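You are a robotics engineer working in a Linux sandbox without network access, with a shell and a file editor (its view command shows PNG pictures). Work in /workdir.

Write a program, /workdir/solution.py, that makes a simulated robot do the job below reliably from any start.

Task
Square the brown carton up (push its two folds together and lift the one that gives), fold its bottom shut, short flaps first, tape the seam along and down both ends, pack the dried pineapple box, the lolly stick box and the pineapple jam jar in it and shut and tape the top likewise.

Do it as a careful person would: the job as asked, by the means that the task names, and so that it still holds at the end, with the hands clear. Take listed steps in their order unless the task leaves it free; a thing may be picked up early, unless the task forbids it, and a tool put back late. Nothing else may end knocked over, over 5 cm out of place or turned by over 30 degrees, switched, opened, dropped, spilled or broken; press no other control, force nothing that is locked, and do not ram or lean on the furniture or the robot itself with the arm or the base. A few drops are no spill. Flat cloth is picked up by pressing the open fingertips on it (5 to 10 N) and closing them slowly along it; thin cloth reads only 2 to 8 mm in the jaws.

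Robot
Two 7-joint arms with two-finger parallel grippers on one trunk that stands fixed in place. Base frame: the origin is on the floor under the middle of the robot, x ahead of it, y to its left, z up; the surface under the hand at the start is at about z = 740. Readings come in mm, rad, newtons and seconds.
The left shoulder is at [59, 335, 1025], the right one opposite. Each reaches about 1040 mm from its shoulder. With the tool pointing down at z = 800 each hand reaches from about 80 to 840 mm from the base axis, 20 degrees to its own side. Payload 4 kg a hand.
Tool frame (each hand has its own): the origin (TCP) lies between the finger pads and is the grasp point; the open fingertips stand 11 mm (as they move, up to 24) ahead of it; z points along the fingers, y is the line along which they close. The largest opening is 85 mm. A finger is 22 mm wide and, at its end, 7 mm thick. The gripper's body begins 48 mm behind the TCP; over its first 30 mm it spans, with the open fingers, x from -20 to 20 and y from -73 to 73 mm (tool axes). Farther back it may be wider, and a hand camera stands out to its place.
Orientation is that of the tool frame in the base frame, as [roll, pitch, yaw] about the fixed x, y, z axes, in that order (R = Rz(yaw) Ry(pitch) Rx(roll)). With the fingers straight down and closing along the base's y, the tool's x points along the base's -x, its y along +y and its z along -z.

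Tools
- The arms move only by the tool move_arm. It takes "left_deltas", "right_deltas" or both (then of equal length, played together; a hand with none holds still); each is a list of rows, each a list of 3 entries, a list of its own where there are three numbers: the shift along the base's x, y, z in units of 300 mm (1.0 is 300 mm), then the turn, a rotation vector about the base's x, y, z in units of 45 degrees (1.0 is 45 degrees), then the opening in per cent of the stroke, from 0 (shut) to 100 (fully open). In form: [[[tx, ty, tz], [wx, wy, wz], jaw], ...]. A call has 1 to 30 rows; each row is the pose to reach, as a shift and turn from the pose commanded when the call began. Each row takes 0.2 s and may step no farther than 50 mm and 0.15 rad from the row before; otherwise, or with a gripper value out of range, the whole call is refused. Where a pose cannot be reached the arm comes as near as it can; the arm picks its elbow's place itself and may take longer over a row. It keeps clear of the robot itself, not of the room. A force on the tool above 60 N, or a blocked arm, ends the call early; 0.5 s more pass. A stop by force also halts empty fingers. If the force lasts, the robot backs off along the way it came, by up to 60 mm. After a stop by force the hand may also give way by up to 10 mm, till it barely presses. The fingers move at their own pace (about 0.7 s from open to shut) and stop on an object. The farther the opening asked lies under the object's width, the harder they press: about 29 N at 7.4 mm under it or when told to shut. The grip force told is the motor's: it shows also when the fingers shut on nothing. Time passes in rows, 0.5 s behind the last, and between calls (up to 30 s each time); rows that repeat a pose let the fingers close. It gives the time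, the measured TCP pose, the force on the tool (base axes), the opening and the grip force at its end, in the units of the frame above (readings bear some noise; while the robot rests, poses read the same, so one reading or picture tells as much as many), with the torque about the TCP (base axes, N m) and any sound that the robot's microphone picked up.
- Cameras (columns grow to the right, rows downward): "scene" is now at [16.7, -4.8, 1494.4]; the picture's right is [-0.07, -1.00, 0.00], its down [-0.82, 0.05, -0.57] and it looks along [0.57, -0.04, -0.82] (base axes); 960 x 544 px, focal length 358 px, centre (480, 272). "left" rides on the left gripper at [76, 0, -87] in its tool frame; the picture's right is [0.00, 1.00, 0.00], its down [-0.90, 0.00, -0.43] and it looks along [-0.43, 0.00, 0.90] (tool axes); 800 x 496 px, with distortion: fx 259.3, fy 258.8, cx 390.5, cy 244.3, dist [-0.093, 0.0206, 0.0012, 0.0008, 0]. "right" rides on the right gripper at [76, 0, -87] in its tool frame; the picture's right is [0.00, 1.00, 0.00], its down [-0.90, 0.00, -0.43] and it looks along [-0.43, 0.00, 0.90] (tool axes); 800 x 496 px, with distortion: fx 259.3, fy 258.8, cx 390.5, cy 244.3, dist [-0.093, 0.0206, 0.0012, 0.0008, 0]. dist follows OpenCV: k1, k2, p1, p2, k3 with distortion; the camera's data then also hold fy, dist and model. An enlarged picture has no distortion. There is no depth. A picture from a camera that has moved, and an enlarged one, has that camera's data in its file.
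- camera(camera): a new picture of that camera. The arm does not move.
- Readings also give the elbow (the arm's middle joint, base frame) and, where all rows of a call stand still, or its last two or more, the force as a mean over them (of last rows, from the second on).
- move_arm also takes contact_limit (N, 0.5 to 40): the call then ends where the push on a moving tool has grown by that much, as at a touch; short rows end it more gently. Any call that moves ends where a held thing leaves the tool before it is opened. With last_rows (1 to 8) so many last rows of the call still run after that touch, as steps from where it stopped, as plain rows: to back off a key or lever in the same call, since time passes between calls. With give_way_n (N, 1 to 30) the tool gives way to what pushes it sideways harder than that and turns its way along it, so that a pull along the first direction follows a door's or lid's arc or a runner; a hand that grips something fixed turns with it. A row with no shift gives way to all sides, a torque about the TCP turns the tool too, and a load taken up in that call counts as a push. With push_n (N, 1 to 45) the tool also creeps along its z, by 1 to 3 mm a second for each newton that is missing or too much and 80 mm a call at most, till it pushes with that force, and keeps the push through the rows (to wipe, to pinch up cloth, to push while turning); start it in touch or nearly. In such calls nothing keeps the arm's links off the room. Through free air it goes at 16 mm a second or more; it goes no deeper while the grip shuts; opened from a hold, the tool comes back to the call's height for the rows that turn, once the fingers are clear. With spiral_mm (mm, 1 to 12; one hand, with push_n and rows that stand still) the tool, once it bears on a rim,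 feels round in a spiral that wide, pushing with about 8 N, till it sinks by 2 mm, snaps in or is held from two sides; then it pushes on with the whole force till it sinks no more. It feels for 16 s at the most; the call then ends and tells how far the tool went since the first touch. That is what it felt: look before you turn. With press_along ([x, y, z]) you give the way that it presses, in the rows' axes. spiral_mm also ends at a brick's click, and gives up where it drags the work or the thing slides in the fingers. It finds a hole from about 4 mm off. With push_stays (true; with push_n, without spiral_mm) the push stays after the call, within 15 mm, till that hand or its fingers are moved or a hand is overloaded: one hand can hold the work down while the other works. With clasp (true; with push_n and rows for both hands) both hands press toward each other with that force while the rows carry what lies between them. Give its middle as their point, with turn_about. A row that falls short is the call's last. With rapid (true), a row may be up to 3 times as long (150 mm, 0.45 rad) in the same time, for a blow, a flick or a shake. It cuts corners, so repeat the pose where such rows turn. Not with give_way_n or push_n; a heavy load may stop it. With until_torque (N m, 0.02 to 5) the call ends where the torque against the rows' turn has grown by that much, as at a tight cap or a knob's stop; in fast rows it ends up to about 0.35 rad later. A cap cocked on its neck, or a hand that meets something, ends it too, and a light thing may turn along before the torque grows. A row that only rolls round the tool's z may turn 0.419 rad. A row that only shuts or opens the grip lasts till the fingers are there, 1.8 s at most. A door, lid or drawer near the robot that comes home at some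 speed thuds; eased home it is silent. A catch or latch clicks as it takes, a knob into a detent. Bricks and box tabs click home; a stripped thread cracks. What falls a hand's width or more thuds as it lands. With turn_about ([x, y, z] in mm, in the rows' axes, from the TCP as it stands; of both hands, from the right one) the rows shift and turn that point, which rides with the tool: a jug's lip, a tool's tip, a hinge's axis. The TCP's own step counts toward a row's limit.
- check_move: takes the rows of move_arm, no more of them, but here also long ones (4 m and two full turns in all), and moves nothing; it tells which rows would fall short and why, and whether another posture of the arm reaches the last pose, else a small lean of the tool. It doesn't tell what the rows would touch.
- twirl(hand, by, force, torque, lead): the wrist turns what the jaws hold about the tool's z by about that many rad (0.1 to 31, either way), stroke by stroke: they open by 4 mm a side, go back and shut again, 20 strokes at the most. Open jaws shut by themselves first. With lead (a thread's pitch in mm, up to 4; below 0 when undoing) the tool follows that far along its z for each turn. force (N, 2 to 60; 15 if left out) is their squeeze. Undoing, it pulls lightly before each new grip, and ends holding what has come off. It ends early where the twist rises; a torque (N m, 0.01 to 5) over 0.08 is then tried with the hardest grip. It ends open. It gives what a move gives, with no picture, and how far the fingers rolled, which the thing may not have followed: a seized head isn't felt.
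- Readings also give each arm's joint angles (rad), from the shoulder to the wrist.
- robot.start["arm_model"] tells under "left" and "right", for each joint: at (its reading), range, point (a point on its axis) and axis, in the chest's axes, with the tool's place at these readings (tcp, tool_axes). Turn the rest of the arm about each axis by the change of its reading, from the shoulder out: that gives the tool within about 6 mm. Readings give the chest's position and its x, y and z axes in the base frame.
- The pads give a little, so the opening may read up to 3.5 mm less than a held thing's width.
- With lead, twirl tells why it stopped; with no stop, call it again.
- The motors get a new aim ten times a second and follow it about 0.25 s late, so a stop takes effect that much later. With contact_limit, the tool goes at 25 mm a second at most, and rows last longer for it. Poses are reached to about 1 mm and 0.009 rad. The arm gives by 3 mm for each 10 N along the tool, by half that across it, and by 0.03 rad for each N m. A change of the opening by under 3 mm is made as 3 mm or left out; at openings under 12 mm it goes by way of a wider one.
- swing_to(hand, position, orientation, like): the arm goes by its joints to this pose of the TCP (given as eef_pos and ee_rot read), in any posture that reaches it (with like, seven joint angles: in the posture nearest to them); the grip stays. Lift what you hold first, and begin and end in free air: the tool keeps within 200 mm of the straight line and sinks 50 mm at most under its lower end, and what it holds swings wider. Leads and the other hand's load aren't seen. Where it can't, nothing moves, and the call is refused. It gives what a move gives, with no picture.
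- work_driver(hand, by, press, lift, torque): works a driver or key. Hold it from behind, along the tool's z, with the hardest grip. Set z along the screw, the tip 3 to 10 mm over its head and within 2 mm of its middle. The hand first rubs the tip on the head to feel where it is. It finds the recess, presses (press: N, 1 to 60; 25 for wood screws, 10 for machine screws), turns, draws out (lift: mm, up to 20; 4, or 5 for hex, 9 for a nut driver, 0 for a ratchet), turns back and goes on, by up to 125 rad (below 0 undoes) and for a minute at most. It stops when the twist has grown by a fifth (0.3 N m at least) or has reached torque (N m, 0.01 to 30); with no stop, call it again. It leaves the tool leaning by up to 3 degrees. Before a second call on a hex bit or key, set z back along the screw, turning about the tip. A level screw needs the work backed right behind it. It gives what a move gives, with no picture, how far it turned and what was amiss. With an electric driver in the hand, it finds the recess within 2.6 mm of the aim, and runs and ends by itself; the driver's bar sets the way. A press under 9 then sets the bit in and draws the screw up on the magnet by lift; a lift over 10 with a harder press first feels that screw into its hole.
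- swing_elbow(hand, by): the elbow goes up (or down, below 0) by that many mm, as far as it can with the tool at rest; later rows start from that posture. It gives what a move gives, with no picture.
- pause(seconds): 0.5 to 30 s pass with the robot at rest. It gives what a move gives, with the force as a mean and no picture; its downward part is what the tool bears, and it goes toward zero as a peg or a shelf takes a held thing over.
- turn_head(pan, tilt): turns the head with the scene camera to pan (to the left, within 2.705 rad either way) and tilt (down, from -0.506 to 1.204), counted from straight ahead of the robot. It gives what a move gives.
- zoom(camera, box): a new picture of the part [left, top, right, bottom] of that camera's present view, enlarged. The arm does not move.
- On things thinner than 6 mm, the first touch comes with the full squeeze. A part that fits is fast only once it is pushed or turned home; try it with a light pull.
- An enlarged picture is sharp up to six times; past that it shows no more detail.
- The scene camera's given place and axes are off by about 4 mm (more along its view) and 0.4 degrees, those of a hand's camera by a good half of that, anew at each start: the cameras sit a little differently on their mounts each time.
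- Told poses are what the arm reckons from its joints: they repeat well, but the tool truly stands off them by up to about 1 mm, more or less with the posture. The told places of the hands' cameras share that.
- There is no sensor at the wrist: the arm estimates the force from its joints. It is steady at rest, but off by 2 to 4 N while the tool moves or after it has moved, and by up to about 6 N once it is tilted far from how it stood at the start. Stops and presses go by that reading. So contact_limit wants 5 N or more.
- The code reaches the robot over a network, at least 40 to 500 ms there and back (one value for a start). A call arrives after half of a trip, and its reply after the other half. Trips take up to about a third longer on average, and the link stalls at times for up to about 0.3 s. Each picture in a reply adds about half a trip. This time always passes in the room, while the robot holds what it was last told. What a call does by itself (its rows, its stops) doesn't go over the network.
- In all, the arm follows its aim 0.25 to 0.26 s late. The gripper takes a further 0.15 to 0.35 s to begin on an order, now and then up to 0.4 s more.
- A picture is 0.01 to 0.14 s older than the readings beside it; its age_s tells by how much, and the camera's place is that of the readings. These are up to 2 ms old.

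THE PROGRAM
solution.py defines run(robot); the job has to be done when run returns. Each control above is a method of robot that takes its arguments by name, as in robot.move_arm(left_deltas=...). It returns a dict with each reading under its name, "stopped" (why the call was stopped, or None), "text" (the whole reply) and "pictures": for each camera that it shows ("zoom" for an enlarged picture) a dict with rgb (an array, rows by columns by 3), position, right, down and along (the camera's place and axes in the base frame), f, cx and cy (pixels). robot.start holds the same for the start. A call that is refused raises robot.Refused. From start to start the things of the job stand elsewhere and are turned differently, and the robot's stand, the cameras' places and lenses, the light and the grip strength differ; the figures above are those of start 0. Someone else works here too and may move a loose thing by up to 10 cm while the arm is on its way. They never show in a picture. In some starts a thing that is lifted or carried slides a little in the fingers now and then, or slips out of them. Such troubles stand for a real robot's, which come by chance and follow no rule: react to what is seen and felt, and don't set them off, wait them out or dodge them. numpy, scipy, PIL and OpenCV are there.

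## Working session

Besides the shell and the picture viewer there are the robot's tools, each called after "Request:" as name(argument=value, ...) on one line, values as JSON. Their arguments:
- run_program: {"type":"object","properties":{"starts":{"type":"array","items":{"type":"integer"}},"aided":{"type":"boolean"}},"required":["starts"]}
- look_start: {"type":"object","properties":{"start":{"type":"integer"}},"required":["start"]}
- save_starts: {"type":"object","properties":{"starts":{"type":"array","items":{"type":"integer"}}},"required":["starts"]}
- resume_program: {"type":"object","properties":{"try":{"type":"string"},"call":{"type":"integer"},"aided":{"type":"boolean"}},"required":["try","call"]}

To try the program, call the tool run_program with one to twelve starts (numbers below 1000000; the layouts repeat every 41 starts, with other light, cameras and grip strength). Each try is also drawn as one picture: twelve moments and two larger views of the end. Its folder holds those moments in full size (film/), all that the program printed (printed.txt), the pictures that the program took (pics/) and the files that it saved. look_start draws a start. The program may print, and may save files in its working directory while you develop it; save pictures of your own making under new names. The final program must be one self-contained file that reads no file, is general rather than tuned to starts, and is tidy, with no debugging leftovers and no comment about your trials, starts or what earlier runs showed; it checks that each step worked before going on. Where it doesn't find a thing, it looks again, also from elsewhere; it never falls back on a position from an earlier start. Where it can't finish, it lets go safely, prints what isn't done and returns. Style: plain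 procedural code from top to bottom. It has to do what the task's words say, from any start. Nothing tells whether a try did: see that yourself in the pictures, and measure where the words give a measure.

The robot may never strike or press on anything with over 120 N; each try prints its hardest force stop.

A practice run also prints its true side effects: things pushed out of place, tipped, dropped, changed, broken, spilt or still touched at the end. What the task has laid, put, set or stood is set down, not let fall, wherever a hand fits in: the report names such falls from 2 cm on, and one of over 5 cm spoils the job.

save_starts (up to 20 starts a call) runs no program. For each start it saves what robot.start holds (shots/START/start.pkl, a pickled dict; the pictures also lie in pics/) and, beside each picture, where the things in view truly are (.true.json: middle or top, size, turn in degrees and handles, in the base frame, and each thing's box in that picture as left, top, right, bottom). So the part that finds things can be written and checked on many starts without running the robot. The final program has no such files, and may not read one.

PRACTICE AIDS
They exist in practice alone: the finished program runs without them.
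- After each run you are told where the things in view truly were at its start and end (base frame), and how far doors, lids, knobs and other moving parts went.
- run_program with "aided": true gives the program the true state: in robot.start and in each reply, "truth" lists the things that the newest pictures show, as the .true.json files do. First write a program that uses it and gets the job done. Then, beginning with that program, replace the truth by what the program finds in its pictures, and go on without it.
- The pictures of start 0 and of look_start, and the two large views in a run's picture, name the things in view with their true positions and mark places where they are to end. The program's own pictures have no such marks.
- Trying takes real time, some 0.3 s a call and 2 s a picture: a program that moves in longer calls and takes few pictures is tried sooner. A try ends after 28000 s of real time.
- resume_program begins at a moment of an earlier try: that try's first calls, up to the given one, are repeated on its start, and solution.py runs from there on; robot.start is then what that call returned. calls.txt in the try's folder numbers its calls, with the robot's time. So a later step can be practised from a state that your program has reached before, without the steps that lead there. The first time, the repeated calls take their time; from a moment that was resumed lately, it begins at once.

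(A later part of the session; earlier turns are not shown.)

```bash
cd /workdir && sed -n 331,600p src/c_job.py
```

```text
        if np.linalg.norm((carton['centre'] - state['station'])[:2]) < 25 and abs(carton['yaw'] + 90) < 8:
            ex = heading(carton['yaw'])
            return carton['centre'], ex, np.cross(UP, ex)
        if state['held']:
            break
        swivel(-90)
    raise Hitch('the carton does not stay at its station')


# ---------------------------------------------------------------- shutting and taping

def on_flap(centre, out, hinge, angle, reach, gap=0):
    """A spot on the outer face of a flap that is folded in by an angle, and the way into that face."""
    along, normal = UP * cos(angle) - out * sin(angle), out * cos(angle) + UP * sin(angle)
    return centre + out * hinge[0] + UP * hinge[1] + along * reach + normal * (CARD / 2 + gap), -normal


def shut_flaps(end):
    """Fold the short flaps in and hold them, then fold the near and the far long flap over them."""
    carton = state['carton']
    centre, ex, ey = straight_carton()

    def short_face(side, angle, gap=0):
        spot, push = on_flap(centre - ey * 6, ex * side, SHORT_HINGE, angle, np.interp(angle, [0, 90], [60, 44]), gap)
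        return tips_at(spot, leaning(ex * side, 42 if side < 0 else 30), ex * side, 0, push)

    def both_shorts(angle, gap=0):
        spot, _ = on_flap(centre + ey * 53, ex, SHORT_HINGE, angle, np.interp(angle, [0, 90], [58, 69.5]), gap)
        return tips_at(spot - ex * 42.5, -UP, ey, 85, -UP)

    def long_edge(side, angle, sink):
        spot, _ = on_flap(centre + ex * side * 60, ey * side, LONG_HINGE, angle, FLAP, -CARD / 2 * cos(angle))
        return tips_at(spot - UP * sink, leaning(ex * side, 38), ey, 0, -UP)

    def edge_press(side, last):
        return [long_edge(side, a, np.interp(a, [40, 60], [7, 5])) for a in (0, 5, 10, 20, 30, 40, 50, 60, 70, 80, last)]

    def near_face(angle, gap=0):
        spot, push = on_flap(centre - ex * 60, -ey, LONG_HINGE, angle, 60, gap)
        return tips_at(spot, -UP + (ex + ey) * .4, ey, 0, push)

    approach(**{hand: shifted(short_face(side, 0, 25), UP * 90) for hand, side in HANDS.items()})
    check_unmoved()
    move(step=20, **{hand: short_face(side, 0, 15) for hand, side in HANDS.items()})
    move(step=8, **{hand: [short_face(side, a) for a in np.linspace(0, 96, 9)] for hand, side in HANDS.items()})
    move(right=[short_face(1, a, 4) for a in (75, 55, 35)] + [shifted(short_face(1, 35, 4), UP * 70)], step=15)
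    move(right=[shifted(both_shorts(30, 6), UP * 70), both_shorts(30, 6)], step=15)
    move(right=[both_shorts(a) for a in range(40, 91, 10)] + [both_shorts(90, -6)], step=8)

    move(left=[shifted(short_face(-1, 90), UP * 40 - ex * 30), shifted(short_face(-1, 90), UP * 130 - ex * 70),
               shifted(long_edge(-1, 0, -60), -ex * 20), long_edge(-1, 0, -12)], step=30)
    carton.update(shut=end, flaps=52)
    move(left=edge_press(-1, 86), step=6)
    move(left=[long_edge(-1, 80, -10), long_edge(-1, 55, -15), long_edge(-1, 35, -20), near_face(30, 15)], step=15)
    move(left=[near_face(a) for a in range(40, 91, 10)] + [near_face(90, -7)], step=8)

    move(right=[shifted(aim('right'), UP * 135), long_edge(1, 0, -50), long_edge(1, 0, -12)], step=30)
    move(right=edge_press(1, 90), step=6)
    wait(10)
    move([near_face(a, 5) for a in (80, 60, 40)] + [shifted(near_face(40, 5), UP * 120)],
         [long_edge(1, a, -8) for a in (85, 65, 45)] + [long_edge(1, 45, -120)], step=15)
    rest(*HANDS)
    find_carton()
    verify(lit(-46, 76) and lit(46, 76), 'the long flaps are not folded in')


def press_on(pose, direction, travel, depth):
    """Feel along a direction from a pose until the roller touches, and press; gives the shift made.

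    A stop slackens both arms, so the left hand's hold is renewed.
    """
    before, hold, rips = reading('right', 'wrist_force'), aim('left'), state['rips']
    goal = shifted(pose, direction * travel)
    while move(right=goal, step=1.5, touch=5, holding=True):
        found = (measured('right')[0] - pose[0]) @ direction
        move(hold, shifted(pose, direction * (found + depth)), step=4, holding=True)
        if (before - reading('right', 'wrist_force')) @ direction > (3.5 if state['rips'] > rips else 9):
            return direction * (found + depth)
    raise Hitch('the roller found no card')


def tape_half():
    """Tape from left of the middle along the seam and down the right wall, the left hand holding."""
    find_carton()
    clear_gun_away()
    straight_carton()
    slide_gun(seize_gun(*spot_gun())[0], state['park'], 0)
    hang_gun(1)
    centre, ex, _ = straight_carton()
    top = centre + UP * HALF_HIGH
    hold = tips_at(top - ex * 85, leaning(-ex, 60), -ex, 85, -UP)
    approach(left=[shifted(hold, UP * 150), shifted(hold, UP * 70)])
    check_unmoved()
    move(left=shifted(hold, -UP * 16), step=8)

    def roller(along, height, slope):
        return roller_at(top + ex * along + UP * height, ex, slope)

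    move(right=roller(345, 45, 80), step=25, twist=5, holding=True)
    if not -10 < measure_hang() - GUN_HANG < 15:
        raise Hitch('the gun has turned in the fingers')
    move(right=[roller(20, 40, 78), roller(-25, 24, 78)], step=25, holding=True)
    down = press_on(roller(-25, 24, 78), -UP, 26, 4)
    move(right=[shifted(roller(a, 24, slope), down) for a, slope in ((20, 80), (60, 82), (114, 82))],
         step=6, holding=True)
    state['carton']['flaps'] = 90
    move(right=[roller(124, 22, 82), roller(140, 18, 55), roller(142, 5, 28), roller(142, -9, 2)],
         step=18, twist=4, holding=True)
    inward = press_on(roller(142, -9, 2), -ex, 32, 4)
    move(right=shifted(roller(142, -56, 2), inward), step=4, holding=True)
    move(right=[roller(150, -54, 4), roller(215, -30, 40), roller(280, 45, 80)], step=18, twist=4, holding=True)
    move(left=shifted(hold, UP * 150), step=20)
    rest('left')
    lay_gun()
    side = photo_from_above('right', centre + ex * 245, top[2] + 200)
    rest('right')
    find_carton()
    verify(seam_taped([side, state['picture']], (-18, 18, 55, 90)), 'the seam is not taped')
    verify(all(taped(side, [HALF_LONG], height + np.arange(-4, 5, 2)) for height in (36, 20, 2)),
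           'the tape does not run down the end')


def spin():
    """Turn the carton end for end; the last time, it also makes way for the gun's own place."""
    swivel(0)
    if state['carton']['shut'] == 2:
        state['station'][1] = max(state['station'][1], state['gun home'][0][1] + 235)
    swivel(90)
    find_carton()
    if not seam_taped([state['picture']], [-70]) and seam_taped([state['picture']], [70]):
        raise Hitch('the carton has not turned round')


# ---------------------------------------------------------------- packing

def good_grip(name, centre, yaw):
    """The pose in which the left hand takes one of the goods, leaning so that it fits into the carton later."""
    _, width, height = SIZES[name]
    lean, offset, depth = (20, 0, 34) if name == JAR else (-10, 35, 22)
    camera = heading(yaw)
    pose = tips_at(centre + camera * offset + UP * (height / 2 - depth), leaning(camera, lean), camera, width, UP * 0)
    return opened(pose, width + 16)


def pack(name):
    """Take one of the goods from where it is and set it down in the carton.

    The boxes go lengthwise in the left end, one on the other, and the jar in the right end.
    """
    _, width, height = SIZES[name]
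    along, floor = {PINEAPPLE: (-38, 0), LOLLY: (-37, SIZES[PINEAPPLE][2]), JAR: (61, 0)}[name]
    straight_carton()
    centre, yaw = spot_good(name)
    for _ in range(3):
        pose = good_grip(name, centre, yaw)
        approach(left=[shifted(pose, UP * 200), shifted(pose, UP * 130)])
        before, (centre, yaw) = centre, look_closer('left', good_shape(name), centre, yaw, *SEARCH[name])
        if np.linalg.norm(centre - before) < 15:
            break
    pose = good_grip(name, centre, yaw)
    move(left=shifted(pose, UP * 55), step=25)
    if move(left=pose, step=8, touch=10) and aim('left')[0][2] > pose[0][2] + 6:
        raise Hitch(f'the fingers met the {name} on their way down')
    if abs(grip('left', width - 4) - width) > 4 or reading('left', 'grip_force') < 4:
        raise Hitch(f'the {name} is not between the fingers')
    pose = state['held']['left'] = aim('left')
    clear = TABLE + 2 * HALF_HIGH + FLAP + 22 + height / 2
    move(left=carried(pose, centre, level(centre, clear), np.eye(3)), step=20, holding=True)
    middle, ex, _ = straight_carton()
    rotation = turn(UP, wrap(yaw_of(-ex if name == JAR else ex) - yaw))
    spot = level(middle + ex * along, TABLE + 2 * CARD + 1 + floor + height / 2)
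    approach(left=carried(pose, centre, level(spot, clear), rotation), step=25, holding=True)
    check_unmoved()
    if move(left=carried(pose, centre, spot + UP * 20, rotation), step=5, touch=8, holding=True):
        raise Hitch(f'the {name} does not go in')
    move(left=carried(pose, centre, spot - UP * 8, rotation), step=1.5, touch=6, holding=True)
    grip('left', width + 10)
    del state['held']['left']
    move(left=shifted(aim('left'), UP * 190), step=20)
    photo('left')
    rest('left')


# ---------------------------------------------------------------- the job

def survey():
    """Clear the view, and choose the places for the carton and the gun from where the tray is."""
    rest(*HANDS)
    state['reply'] = state['robot'].turn_head(pan=-.2, tilt=1.)
    state['view'] = photo('scene')
    side = np.clip(find_tray_edge() - 188, -256, -200)
    state['station'] = np.array([430, side, TABLE])
    find_carton()
    state['gun home'] = spot_gun()
    state['park'] = np.array([450, min(side - 400, state['gun home'][0][1]), TABLE + GUN_HEIGHT])


def let_go():
    """After a hitch, put back what is held, and take the hands up and aside."""
    for hand in HANDS:
        take_stock(hand)
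    held = state['held']
    if 'left' in held:
        if reading('left', 'grip_force') > 4:
            above = shifted(held['left'], UP * 220)
            move(left=[(level(aim('left')[0], above[0][2]),) + aim('left')[1:], above,
                       shifted(held['left'], UP * 20)], step=20)
            move(left=shifted(held['left'], -UP * 5), step=1.5, touch=6)
        grip('left', held.pop('left')[2] + 16)
    move(left=(level(aim('left')[0], max(aim('left')[0][2], 1060)),) + aim('left')[1:], step=20)
    rest('left')
    if 'right' in held and grip('right', 0) > 15:
        move(right=shifted(aim('right'), UP * 50 + RIGHT * 40), step=15, holding=True)
        move(right=roller_at(level(state['park'], 1000) + AHEAD * 20, RIGHT, 80), step=25, twist=5, holding=True)
        measure_hang()
        lay_gun()
    held.pop('right', None)
    if reading('right', 'opening') > 15:
        grip('right', max(aim('right')[2], 60))
    move(right=(level(aim('right')[0], max(aim('right')[0][2], 1060)),) + aim('right')[1:], step=20)
    rest('right')


def carry_out(task, step, *arguments):
    """Do a step, anew after a hitch, and tell whether it got done."""
    for state['attempt'] in range(5):
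        try:
            step(*arguments)
            return True
        except (Hitch, state['robot'].Refused) as hitch:
            print(f'While trying to {task}: {hitch}')
        for _ in range(3):
            try:
                let_go()
                break
            except (Hitch, state['robot'].Refused) as hitch:
                print(f'While letting go: {hitch}')
    return False


def seal(end, name):
    return [(f'fold the {name} shut', shut_flaps, end), (f'tape the {name} to one end', tape_half),
            ('turn the carton end for end', spin), (f'tape the {name} to the other end', tape_half)]


STEPS = ([('look over the table', survey), ('slide the gun aside', clear_gun_away),
          ('square the carton up', square_up), ('stand it bottom up', tip_over, 90)] + seal(1, 'bottom')
         + [('lay it on its side', tip_over, 180), ('stand it upright', tip_over, 270)]
         + [(f'pack the {name}', pack, name) for name in (PINEAPPLE, LOLLY, JAR)] + seal(2, 'top')
         + [('put the gun back', put_gun_back)])


def begin(robot):
    state.update({'robot': robot, 'reply': robot.start, 'arm_model': robot.start['arm_model'], 'rips': 0,
                  'mounts': {camera: (np.zeros(3), np.eye(3)) for camera in ('scene', 'left', 'right')},
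                  'seen': {}, 'held': {}, 'gun taken': False, 'carton': dict(angle=2, roll=0, shut=0, flaps=0)})
    state['aim'] = {hand: measured(hand) + (min(85., float(reading(hand, 'opening'))),) for hand in HANDS}


def run(robot):
    begin(robot)
    for k, step in enumerate(STEPS):
        if not carry_out(*step):
            print('Not done:', '; '.join(task for task, *_ in STEPS[k:]))
            return
    print('The carton is packed and taped.')
```

```bash
cd /workdir; cat dev/build.py dev/ed.py dev/resave.py dev/off.py; ls; ls dev; cat /tmp/t3.py
```

```text
"build.py MODE FIRST LAST [TRY]: MODE aid = truth, see = vision + log, final"
import os,sys,glob,pickle,py_compile
mode=sys.argv[1]; R=lambda p:open('/workdir/'+p).read()
s=R('src/a_base.py')+(R('src/b_see.py') if mode!='aid' else '')+R('src/c_job.py')
if mode!='final':
    first,last=int(sys.argv[2]),int(sys.argv[3]); saved=''
    if len(sys.argv)>4:
        t=sys.argv[4].split('_')+['*']; d=glob.glob(f'/workdir/runs/{int(t[0]):03d}_start{t[1]}')[0]; b=open(f'{d}/state{first}.pkl','rb').read(); saved=b.hex(); print('resume',d.split('/')[-1],'call',pickle.loads(b)['n'])
    s+=R('dev/tap.py')+(R('dev/aid.py') if mode=='aid' else R('dev/cmp.py'))+f'\nFIRST,LAST={first},{last}\nSAVED="{saved}"\n'
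if os.environ.get('X'): s+=R(os.environ['X'])
open('/workdir/solution.py','w').write(s); py_compile.compile('/workdir/solution.py',doraise=True)
class F:
    def __init__(s,p): s.p='/workdir/src/'+p; s.t=open(s.p).read()
    def rep(s,a,n,c=1):
        assert s.t.count(a)==c,(a,s.t.count(a)); s.t=s.t.replace(a,n)
    def fn(s,name,new):
        i=s.t.index('\ndef '+name+'(')+1; import re
        m=re.search(r'\n\n\n(?=\S)',s.t[i:]); j=i+m.start() if m else len(s.t)-1
        s.t=s.t[:i]+new.strip('\n')+s.t[j:] if new.strip() else s.t[:i]+s.t[j+3:]
    def save(s): open(s.p,'w').write(s.t)
A,B,C=F('a_base.py'),F('b_see.py'),F('c_job.py')
def save(): A.save();B.save();C.save()
"resave.py TRY STEP CALL: make a state for resuming at CALL (arms at rest), redoing STEP"
import sys,pickle,glob,json,numpy as np
from scipy.spatial.transform import Rotation
t=sys.argv[1].split('_'); d=glob.glob(f'/workdir/runs/{int(t[0]):03d}_start{t[1]}')[0]; k,n=int(sys.argv[2]),int(sys.argv[3])
import os,shutil
if not os.path.exists(f'{d}/state{k}.orig'): shutil.copy(f'{d}/state{k}.pkl',f'{d}/state{k}.orig')
s=pickle.load(open(f'{d}/state{k}.orig','rb')); j=json.load(open(f'{d}/t{n+1:03d}.json')); r=j['reply']
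s['reply'].update(r); s['n']=n; s['T']=j['all']; s['carton'].update({a:(np.array(b) if isinstance(b,list) else b) for a,b in j['carton'].items()})
s['aim']={h:(np.array(r[h+'_eef_pos'],float),Rotation.from_euler('xyz',r[h+'_ee_rot']).as_matrix(),min(85,r[h+'_opening'])) for h in('left','right')}
if 'tape gun' in s['seen']: s['seen']['gun']=s['seen'].pop('tape gun')
if np.ndim(s['gun home'][1])==0: s['gun home']=(s['gun home'][0],Rotation.from_euler('z',s['gun home'][1],degrees=True).as_matrix())
pickle.dump(s,open(f'{d}/state{k}.pkl','wb'))
"offline access to the vision code"
import sys,time; sys.path.insert(0,'/workdir/dev')
from idx import index
from vis import load, Image
exec(open('/workdir/src/a_base.py').read()+open('/workdir/src/b_see.py').read())
np.set_printoptions(precision=1,suppress=True,linewidth=220)
def nomount(): state['mounts']={c:(np.zeros(3),np.eye(3)) for c in('scene','left','right')}
nomount()
def pic(p): 
    P=develop(load(p),'scene' if 'zoom' in p or 'scene' in p else p.split('_')[-1][:-4]); P['path']=p; return P
def truebox(t):
    T=t['all']; return (np.array(T['brown carton']['centre'])+T['brown carton back wall']['centre'])/2,T['brown carton']['yaw'],180-T['brown carton back wall']['now']
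def draw(P,parts,pad=40,w=480,colour=None):
    im=(np.clip(cv2.cvtColor(P['pixels'],cv2.COLOR_HSV2RGB),0,1)*255).astype(np.uint8)
    if colour: im=cv2.cvtColor((likeness(P,colour)*127+128).astype(np.uint8),cv2.COLOR_GRAY2RGB)
    o=[cv2.convexHull(project(P,p).astype(np.float32))[:,0] for p,_ in parts]; c=np.vstack(o); m=(c.min(0)+c.max(0))/2; h=max((c.max(0)-c.min(0))*[1,1.33])/2+pad; k=w/2/h
    A=np.array([[k,0,w/2-k*m[0]],[0,k,w*.375-k*m[1]]]); im=cv2.warpAffine(im,A,(w,int(w*.75)))
    for x in o: cv2.polylines(im,[((x@A[:,:2].T+A[:,2])*16).astype(np.int32)],True,(0,255,0),1,cv2.LINE_AA,4)
    cv2.putText(im,P['path'].split('start')[-1].replace('/pics',''),(3,12),0,.4,(255,0,255)); return im
def sheet(ims,cols=4):
    ims=ims+[ims[0]*0]*(-len(ims)%cols); Image.fromarray(np.vstack([np.hstack(ims[i:i+cols]) for i in range(0,len(ims),cols)])).save('/tmp/m.png')

def cal(I):
    nomount(); o=[]
    for p,t in I:
        if 'calibrate' in (t['where']+[''])[0] and 'zoom' not in p:
            h=p.split('_')[-1][:-4]; state['reply']=t['reply']; P=pic(p); calibrate_hand(h,P); c,y,a=truebox(t)
            f,q,_=fit(P,lambda x,y,w:tube(x,y,w,2),[c[0],c[1],y],(0,0,0),(8,8,4)); o.append(f-[c[0],c[1],y])
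    return o
__pycache__
dev
pics
runs
shots
solution.py
src
src_ctx5
src_ctx7a
start0
aid.py
build.py
c.py
clear.py
cmp.py
e1.py
e10.py
e11.py
e12.py
e2.py
e3.py
e4.py
e5.py
e6.py
e7.py
e8.py
e9.py
ed.py
g.py
idx.py
k2.py
kin.py
layouts.py
lg.sh
lib0.py
mk.sh
mock.py
mont.py
off.py
q.sh
resave.py
sim.py
square_v1.py
st.py
tap.py
vis.py
x.py
x1.py
exec(open('/workdir/dev/off.py').read())
def test(run,ks):
    I=index(run); R=[i for i,x in enumerate(I) if 'right' in x[0]]
    for k in ks:
        i=R[k]; t=I[i][1]; g=t['all']['red tape gun']; c,y,a=truebox(t)
        state.update(carton=dict(roll=90,shut=1,flaps=90,angle=90,centre=c),seen={'carton':np.array([c[0],c[1],y,90])},held={})
        Z=[pic(p) for p,_ in I[i-3:i] if 'zoom' in p]; S=pic(I[i-2][0]); H=pic(I[i][0])
        G=globals(); G['photo']=lambda c:S; G['zoom_on']=lambda s,r:min(Z,key=lambda P:np.linalg.norm(project(P,s)-np.array(P['pixels'].shape[1::-1])/2)); G['photo_from_above']=lambda *a:H; G['rest']=lambda h:0
        t0=time.process_time(); cen,ax=spot_fallen_gun()
        print(run,cen-g['centre'],'handle',cen+ax@[-94,-16,0]-g['handles'][0],'w',ax[:,2].round(2).tolist(),round(time.process_time()-t0,1))
        for P in (H,state['picture']): ims.append(draw(P,placed(WHOLE_GUN,cen,ax),w=380))
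_f=fit
def fit(*a):
    r=_f(*a)
    if V: print('   ',r[0],round(r[1],2))
    return r
ims=[];V=1
test('054_start100',[-1]);test('053_start100',[-1]);test('052_start30',[-1]); sheet(ims,4)
```

```bash
cd /workdir && cat dev/tap.py dev/cmp.py dev/lg.sh dev/q.sh dev/idx.py dev/x.py; ls runs | tail -30; ls runs/056_start100 | head -30; ls runs/056_start100/pics | tail
```

```text
# ================= development shim (never in the final program)
import pickle, json, sys, traceback
np.set_printoptions(precision=1, suppress=True, linewidth=250)
DEV = dict(T={}, n=0, log=open('log.txt', 'w'), fresh=[])
def say(*a): print(*a); print(*a, file=DEV['log'])
def note(*a): print(*a, file=DEV['log']); DEV['log'].flush()
def true_box():
    T = DEV['T']; f = T['brown carton']; F = np.array(f['centre'], float); b = T.get('brown carton back wall')
    ex = heading(f['yaw']); phi = 180 - b['now']; a = np.array(b['axis']); B = np.array(b['centre'], float)
    return (F + B) / 2, f['yaw'], phi, a
def status():
    T = DEV['T']; o = []
    if 'brown carton back wall' in T:
        c, yaw, phi, a = true_box(); o.append(f"C{c} y{yaw:.0f} t{T['brown carton']['tilt']} p{phi:.0f}")
    for n, t in sorted(T.items()):
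        if 'flap' in n and abs(t['now']) > 2.5: o.append(''.join(x[0] for x in n.split()[2:4]) + f"{t['now']:.0f}")
    g = T.get('red tape gun')
    if g and 'red tape gun' in DEV['fresh'] and DEV.get('gun'): o = [f"G{np.round(g['centre']).astype(int)} y{g['yaw']:.0f} t{g['tilt']}"] + o[:1]
    return ' '.join(o)
class Tap:
    def __init__(s, r): s.r = r; s.start = r.start; s.Refused = r.Refused; s.keep(r.start)
    def keep(s, r):
        DEV['T'].update({t['name']: t for t in r.get('truth', [])}); DEV['fresh'] = [t['name'] for t in r.get('truth', [])]
    def __getattr__(s, name):
        def call(**k):
            where = [f'{f.name}:{f.lineno}' for f in traceback.extract_stack()[:-1] if f.filename.endswith('solution.py') and f.name not in ('move', 'run', 'approach', 'grip', 'photo', 'zoom_on', 'carry_out', 'photo_from_above', 'logged')][-2:]
            DEV['n'] += 1; DEV['gun'] = 'gun' in ''.join(where[-1:])
            try: r = getattr(s.r, name)(**k)
            except s.Refused as e: note(DEV['n'], name, *where, 'REFUSED', e); raise
            s.keep(r)
            if name in ('camera', 'zoom'):
                json.dump(dict(truth=r.get('truth'), all=DEV['T'], where=where, carton={k: np.array(v).tolist() for k, v in state.get('carton', {}).items()}, reply={k: v for k, v in state['reply'].items() if k not in ('pictures', 'truth', 'text', 'arm_model')}), open(f"t{DEV['n']:03d}.json", 'w'))
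                return r
            extra = [l[:170] for l in r['text'].split('\n') if not l.startswith(('clock', 'left_', 'right_', 'chest', 'head', 'left joints', 'right joints', 'stops so'))]
            hs = [h for h in HANDS if h + '_deltas' in k or k.get('hand') == h]
            note(DEV['n'], f"t{r['clock']:.0f}", name[:5], where[-1], status(), *[f"|{h[0]} {np.round(r[h + '_eef_pos']).astype(int)} F{np.round(r[h + '_wrist_force']).astype(int)} o{r[h + '_opening']:.1f}/{r[h + '_grip_force']:.0f} q{np.array(r[h + '_joint angles'])}".replace('  ', ' ').replace('[ ', '[') for h in hs], *extra)
            return r
        return call
def dev_begin(robot):
    tap = Tap(robot)
    if SAVED:
        saved = pickle.loads(bytes.fromhex(SAVED)); DEV['T'] = {**saved.pop('T'), **DEV['T']}; DEV['n'] = saved.pop('n'); state.update(saved); state['robot'] = tap
    else: begin(tap)
def dev_save(k):
    d={a: b for a, b in state.items() if a not in ('robot', 'picture')}
    if 'view' in d: d['view']={**d['view'], 'pixels': np.zeros(d['view']['pixels'].shape[:2] + (0,))}
    pickle.dump({**d, 'reply': {a: b for a, b in state['reply'].items() if a != 'pictures'}, 'T': DEV['T'], 'n': DEV['n']}, open(f'state{k}.pkl', 'wb'))
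_print = print
def print(*a, **k):
    _print(*a, **k)
    if not k: note('!!', DEV['n'], *a)
def say(*a): print(*a)
def run(robot):
    dev_begin(robot)
    for k, step in list(enumerate(STEPS))[FIRST:LAST + 1]:
        dev_save(k); note(f"== {k} {step[0]} call {DEV['n']} t{state['reply']['clock']:.0f}", status())
        if not carry_out(*step): say('GAVE UP', k, DEV['n'], status()); state['robot'].camera(camera='scene'); return
    dev_save(k + 1); say('== end', DEV['n'], state['reply']['clock'], status())


# ================= logging of what vision finds (development only)
def truth_of(who, f):
    T = DEV['T']
    try:
        if 'hang' in who:
            g = T['red tape gun']; p, R = measured('right'); c = np.array(g['centre']); d = unit(c - np.array(g['handles'][0])); w = unit(np.cross(d, -R[:, 1])); u = turn(w, -10.) @ d
            return np.array([math.degrees(math.atan2(u @ R[:, 2], u @ R[:, 0])), u @ (p - c), w @ (p - c)])
        if 'gun' in who: g = T['red tape gun']; t = [*g['centre'][:2], g['yaw']] if len(f) < 4 else [*g['handles'][0][:2], 740, g['yaw'], 0, g['tilt']]
        elif 'tray' in who: g = T['teal goods tray']; t = [*g['centre'][:2], g['yaw']]
        elif 'good' in who or 'pack' in who and 'carton' not in who and 'unmoved' not in who: g = min((T[n] for n in SIZES), key=lambda g: np.linalg.norm(g['centre'][:2] - f[:2])); t = [*g['centre'][:2], g['yaw']]
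        else: c, y, a, _ = true_box(); t = [*c[:2], y, a]
        t = np.array(t[:len(f)], float); t[2:3] = f[2:3] + wrap(t[2:3] - f[2:3], 180) if len(f) < 5 else 740; return t
    except KeyError: return None
def _fit(*a, _f=fit):
    f, q = _f(*a); who = ' '.join([x.name for x in traceback.extract_stack()[:-1] if x.filename.endswith('solution.py') and x.name not in ('run', 'carry_out', 'seek', '<genexpr>', 'straight_carton', 'logged')][-2:]); t = truth_of(who, f)
    note(DEV['n'], 'FIT', who, f, f'q{q:.2f}', '' if t is None else f'err{f - t}'); return f, q
fit = _fit
def watch(f):
    def logged(*a):
        r = f(*a); note(DEV['n'], 'SEE', f.__name__, r); return r
    return logged
def lit(across, height, _f=lit):
    along = range(-80, 81, 5); w = tint(state['picture'], along, [-HALF_WIDE], np.arange(755, 825, 5) - state['carton']['centre'][2])
    note(DEV['n'], 'SEE lit', across, height, round(float(tint(state['picture'], along, [across], [height])[2] / w[2]), 2)); return _f(across, height)
def taped(picture, along, heights, _f=taped):
    card = tint(picture, along, (-52, -46, -40, 40, 46, 52), heights)[1]
    note(DEV['n'], 'SEE taped', int(np.mean(along)), int(np.mean(heights)), [round(float(tint(picture, along, s * np.arange(6, 18, 3), heights)[1] - card), 2) for s in (-1, 1)]); return _f(picture, along, heights)
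#!/bin/bash
# lg.sh TRY[_START] FROM TO [q]
t=${1%%_*}; s=${1#*_}; [ "$s" = "$1" ] && s='*'
f=$(ls -d /workdir/runs/$(printf %03d $((10#$t)))_start$s | head -1)/log.txt
awk -v a=$2 -v b=$3 '($1+0>=a && $1+0<=b){p=1} ($1+0>b){p=0} p' $f | { if [ "$4" = q ]; then cat; else sed -E 's/ q\[[^]]*\]//g'; fi; } | sed -E 's/\[ +/[/g; s/  +/ /g; s/\. / /g' | cut -c1-${W:-230}
#!/bin/bash
# compact log
/workdir/dev/lg.sh $1 $2 $3 | sed -E 's/ t90 p(88|89|90|91|92)//; s/ lb90 rb90//; s/move_ //; s/o22.1//; s/stopped in row/stop/; s/\((right|left) hand\): the force on the tool changed by as much.*/touch/' | grep -v "zoom\|camera\|rest:\|take_post\|^gun" | grep -E "${4:-.}" | cut -c1-${W:-170}
"index of pictures in a run: (png, t-json dict)"
import glob,json,os,re
def index(run):
    d=glob.glob('/workdir/runs/'+run)[0]
    pics=sorted(p for p in glob.glob(d+'/pics/*.png') if not os.path.basename(p).startswith('000_'))
    ts=sorted(glob.glob(d+'/t[0-9]*.json'))
    out=[]; T=[json.load(open(t)) for t in ts]
    # turn_head also gives a scene picture
    while len(pics)>len(T) and pics[0].endswith('scene.png') and pics[1].endswith('scene.png'): pics.pop(0)
    for p,t,n in zip(pics,T,ts): t['n']=int(os.path.basename(n)[1:4]); out.append((p,t))
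    return out
if __name__=='__main__':
    import sys
    for p,t in index(sys.argv[1]): print(os.path.basename(p),t['n'],t['where'])

_move = move
def move(left=None, right=None, **k):
    if k.get('twist') == 4 and left is None and isinstance(right, list) and len(right) == 4:
        rows = spread({'right': right}, 18, 4)['right']
        for i in range(0, len(rows), 3):
            _move(right=rows[i:i + 3], **k); state['robot'].camera(camera='right')
            note(DEV['n'], 'HANG', i, truth_of('hang', None), DEV['T']['red tape gun']['centre'], 'red tape gun' in DEV['fresh'])
        raise SystemExit
    return _move(left, right, **k)
039_start38
040_start34
040_start40
041_start40
042_start40
043_start40
044_start40
045_start40
046_start40
047_start40
048_start40
049_start40
050_start40
051_start17
051_start2
051_start26
051_start30
051_start35
051_start36
052_start2
052_start30
053_start100
053_start101
053_start102
053_start103
053_start104
053_start105
054_start100
055_start30
056_start100
calls.txt
film
film.png
log.txt
pics
printed.txt
solution.py
state7.pkl
t191.json
t192.json
t206.json
t207.json
t208.json
t209.json
t210.json
t211.json
t213.json
t224.json
t225.json
t226.json
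t236.json
t237.json
t238.json
t240.json
t249.json
t250.json
t252.json
t255.json
t262.json
t263.json
333_scene.json
333_scene.png
334_zoom.json
334_zoom.png
335_scene.json
335_scene.png
336_zoom.json
336_zoom.png
338_right.json
338_right.png
```

```bash
cd /workdir && for r in runs/05[1-6]_start*; do echo "$r $(grep -m1 'seize_gun\|take_gun\|pick' $r/log.txt >/dev/null; grep -o 'o2[12]\.[0-9]/[0-9]*' $r/log.txt | sort | uniq -c | sort -rn | head -2 | tr '\n' ' ')"; grep -n "held thing\|left the tool" $r/log.txt | sed -E 's/ q\[[^]]*\]//g' | grep -v "tip_over\|swivel\|square\|open_through\|shut_flaps" | cut -c1-250; done; grep HANG runs/054_start100/log.txt
```

```text
runs/051_start17      52 o22.0/34      11 o22.0/35 
runs/051_start2      57 o22.1/32      15 o22.1/14 
runs/051_start26      43 o21.8/22      26 o21.8/21 
runs/051_start30      17 o22.0/36      11 o22.0/37 
236:217 t592 move_ pack:649 C[ 430. -200.  790.] y90 t90 p88 bb90 fb90 lb90 rb90 |l [411 114 869] F[1 0 0] o47.6/0 stopped in row 5 (left hand): the held thing left the tool; the commanded pose is now the measured one
237:HITCH 12 pack 217 stopped in row 5 (left hand): the held thing left the tool C[ 430. -200.  790.] y90 t90 p88 bb90 fb90 lb90 rb90
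runs/051_start35       3 o22.0/27       1 o22.0/26 
95:87 t240 move_ lift_gun:313 C[ 432. -199.  869.] y-88 t90 p88 bb52 fb52 lb89 rb89 |r [448 -616 948] F[0 1 0] o18.5/0 stopped in row 18 (right hand): the held thing left the tool; the commanded pose is now the measured one
96:HITCH 5 tape_half 87 stopped in row 18 (right hand): the held thing left the tool C[ 432. -199.  869.] y-88 t90 p88 bb52 fb52 lb89 rb89
runs/051_start36      47 o22.1/26      25 o22.1/27 
runs/052_start2      29 o22.1/32       9 o22.1/14 
runs/052_start30       4 o22.0/37       3 o22.0/9 
109:101 t267 move_ tape_half:994 C[ 431. -204.  869.] y-88 t90 p88 bb90 fb90 lb90 rb90 |r [430 -580 1033] F[-4 0 -1] o0.0/30 heard: snap, thud stopped in row 20 (right hand): the held thing left the tool; the commanded pose is now the measured one
110:!! 101 While trying to tape the bottom to one end: stopped in row 20 (right hand): the held thing left the tool
runs/053_start100      16 o21.9/30       7 o21.9/31 
193:173 t413 move_ tape_half:1001 C[ 431.  -201.5  869. ] y90 t90 p88 bb90 fb90 lb90 rb90 |r [413 -587 1008] F[-1 1 -1] o0.0/25 heard: snap, thud stopped in row 22 (right hand): the held thing left the tool; the commanded pose is now the measured one
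194:!! 173 While trying to tape the bottom to the other end: stopped in row 22 (right hand): the held thing left the tool
runs/053_start101      40 o22.1/23      28 o22.1/24 
runs/053_start102      53 o22.1/36      14 o22.1/12 
runs/053_start103      40 o22.1/21      30 o22.1/20 
runs/053_start104      48 o22.1/29      25 o22.1/30 
runs/053_start105      49 o21.9/29      21 o21.9/30 
runs/054_start100      10 o21.9/30       3 o21.9/10 
37:185 t419 move_ tape_half:1001 C[ 430. -199.  869.] y90 t90 p88 bb90 fb90 lb90 rb90 |r [417 -584 1017] F[0 1 -1] o0.0/22 heard: snap, thud stopped in row 3 (right hand): the held thing left the tool; the commanded pose is now the measured one
38:!! 185 While trying to tape the bottom to the other end: stopped in row 3 (right hand): the held thing left the tool
runs/055_start30      13 o22.0/37       5 o22.0/9 
runs/056_start100       6 o21.9/31       5 o21.9/30 
72:256 t547 move_ tape_half:1099 C[ 430.  -198.5  869. ] y90 t90 p88 bb90 fb90 lb90 rb90 |r [418 -458 1234] F[-1 0 -1] o0.0/25 heard: thud stopped in row 5 (right hand): the held thing left the tool; the commanded pose is now the measured one
73:!! 256 While trying to tape the bottom to the other end: stopped in row 5 (right hand): the held thing left the tool
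174 HANG 0 [ 108.2 -126.9   -5.5] [429.0, -313.0, 1085.0] True
176 HANG 3 [ 108.4 -127.1   -5.7] [428.0, -345.0, 1082.0] True
178 HANG 6 [ 109.  -127.4   -6. ] [426.0, -380.0, 1082.0] True
180 HANG 9 [ 108.6 -127.2   -5.7] [426.0, -401.0, 1062.0] True
182 HANG 12 [ 108.4 -127.3   -5. ] [426.0, -425.0, 1044.0] True
184 HANG 15 [ 108.3 -127.1   -5.1] [426.0, -446.0, 1025.0] True
```

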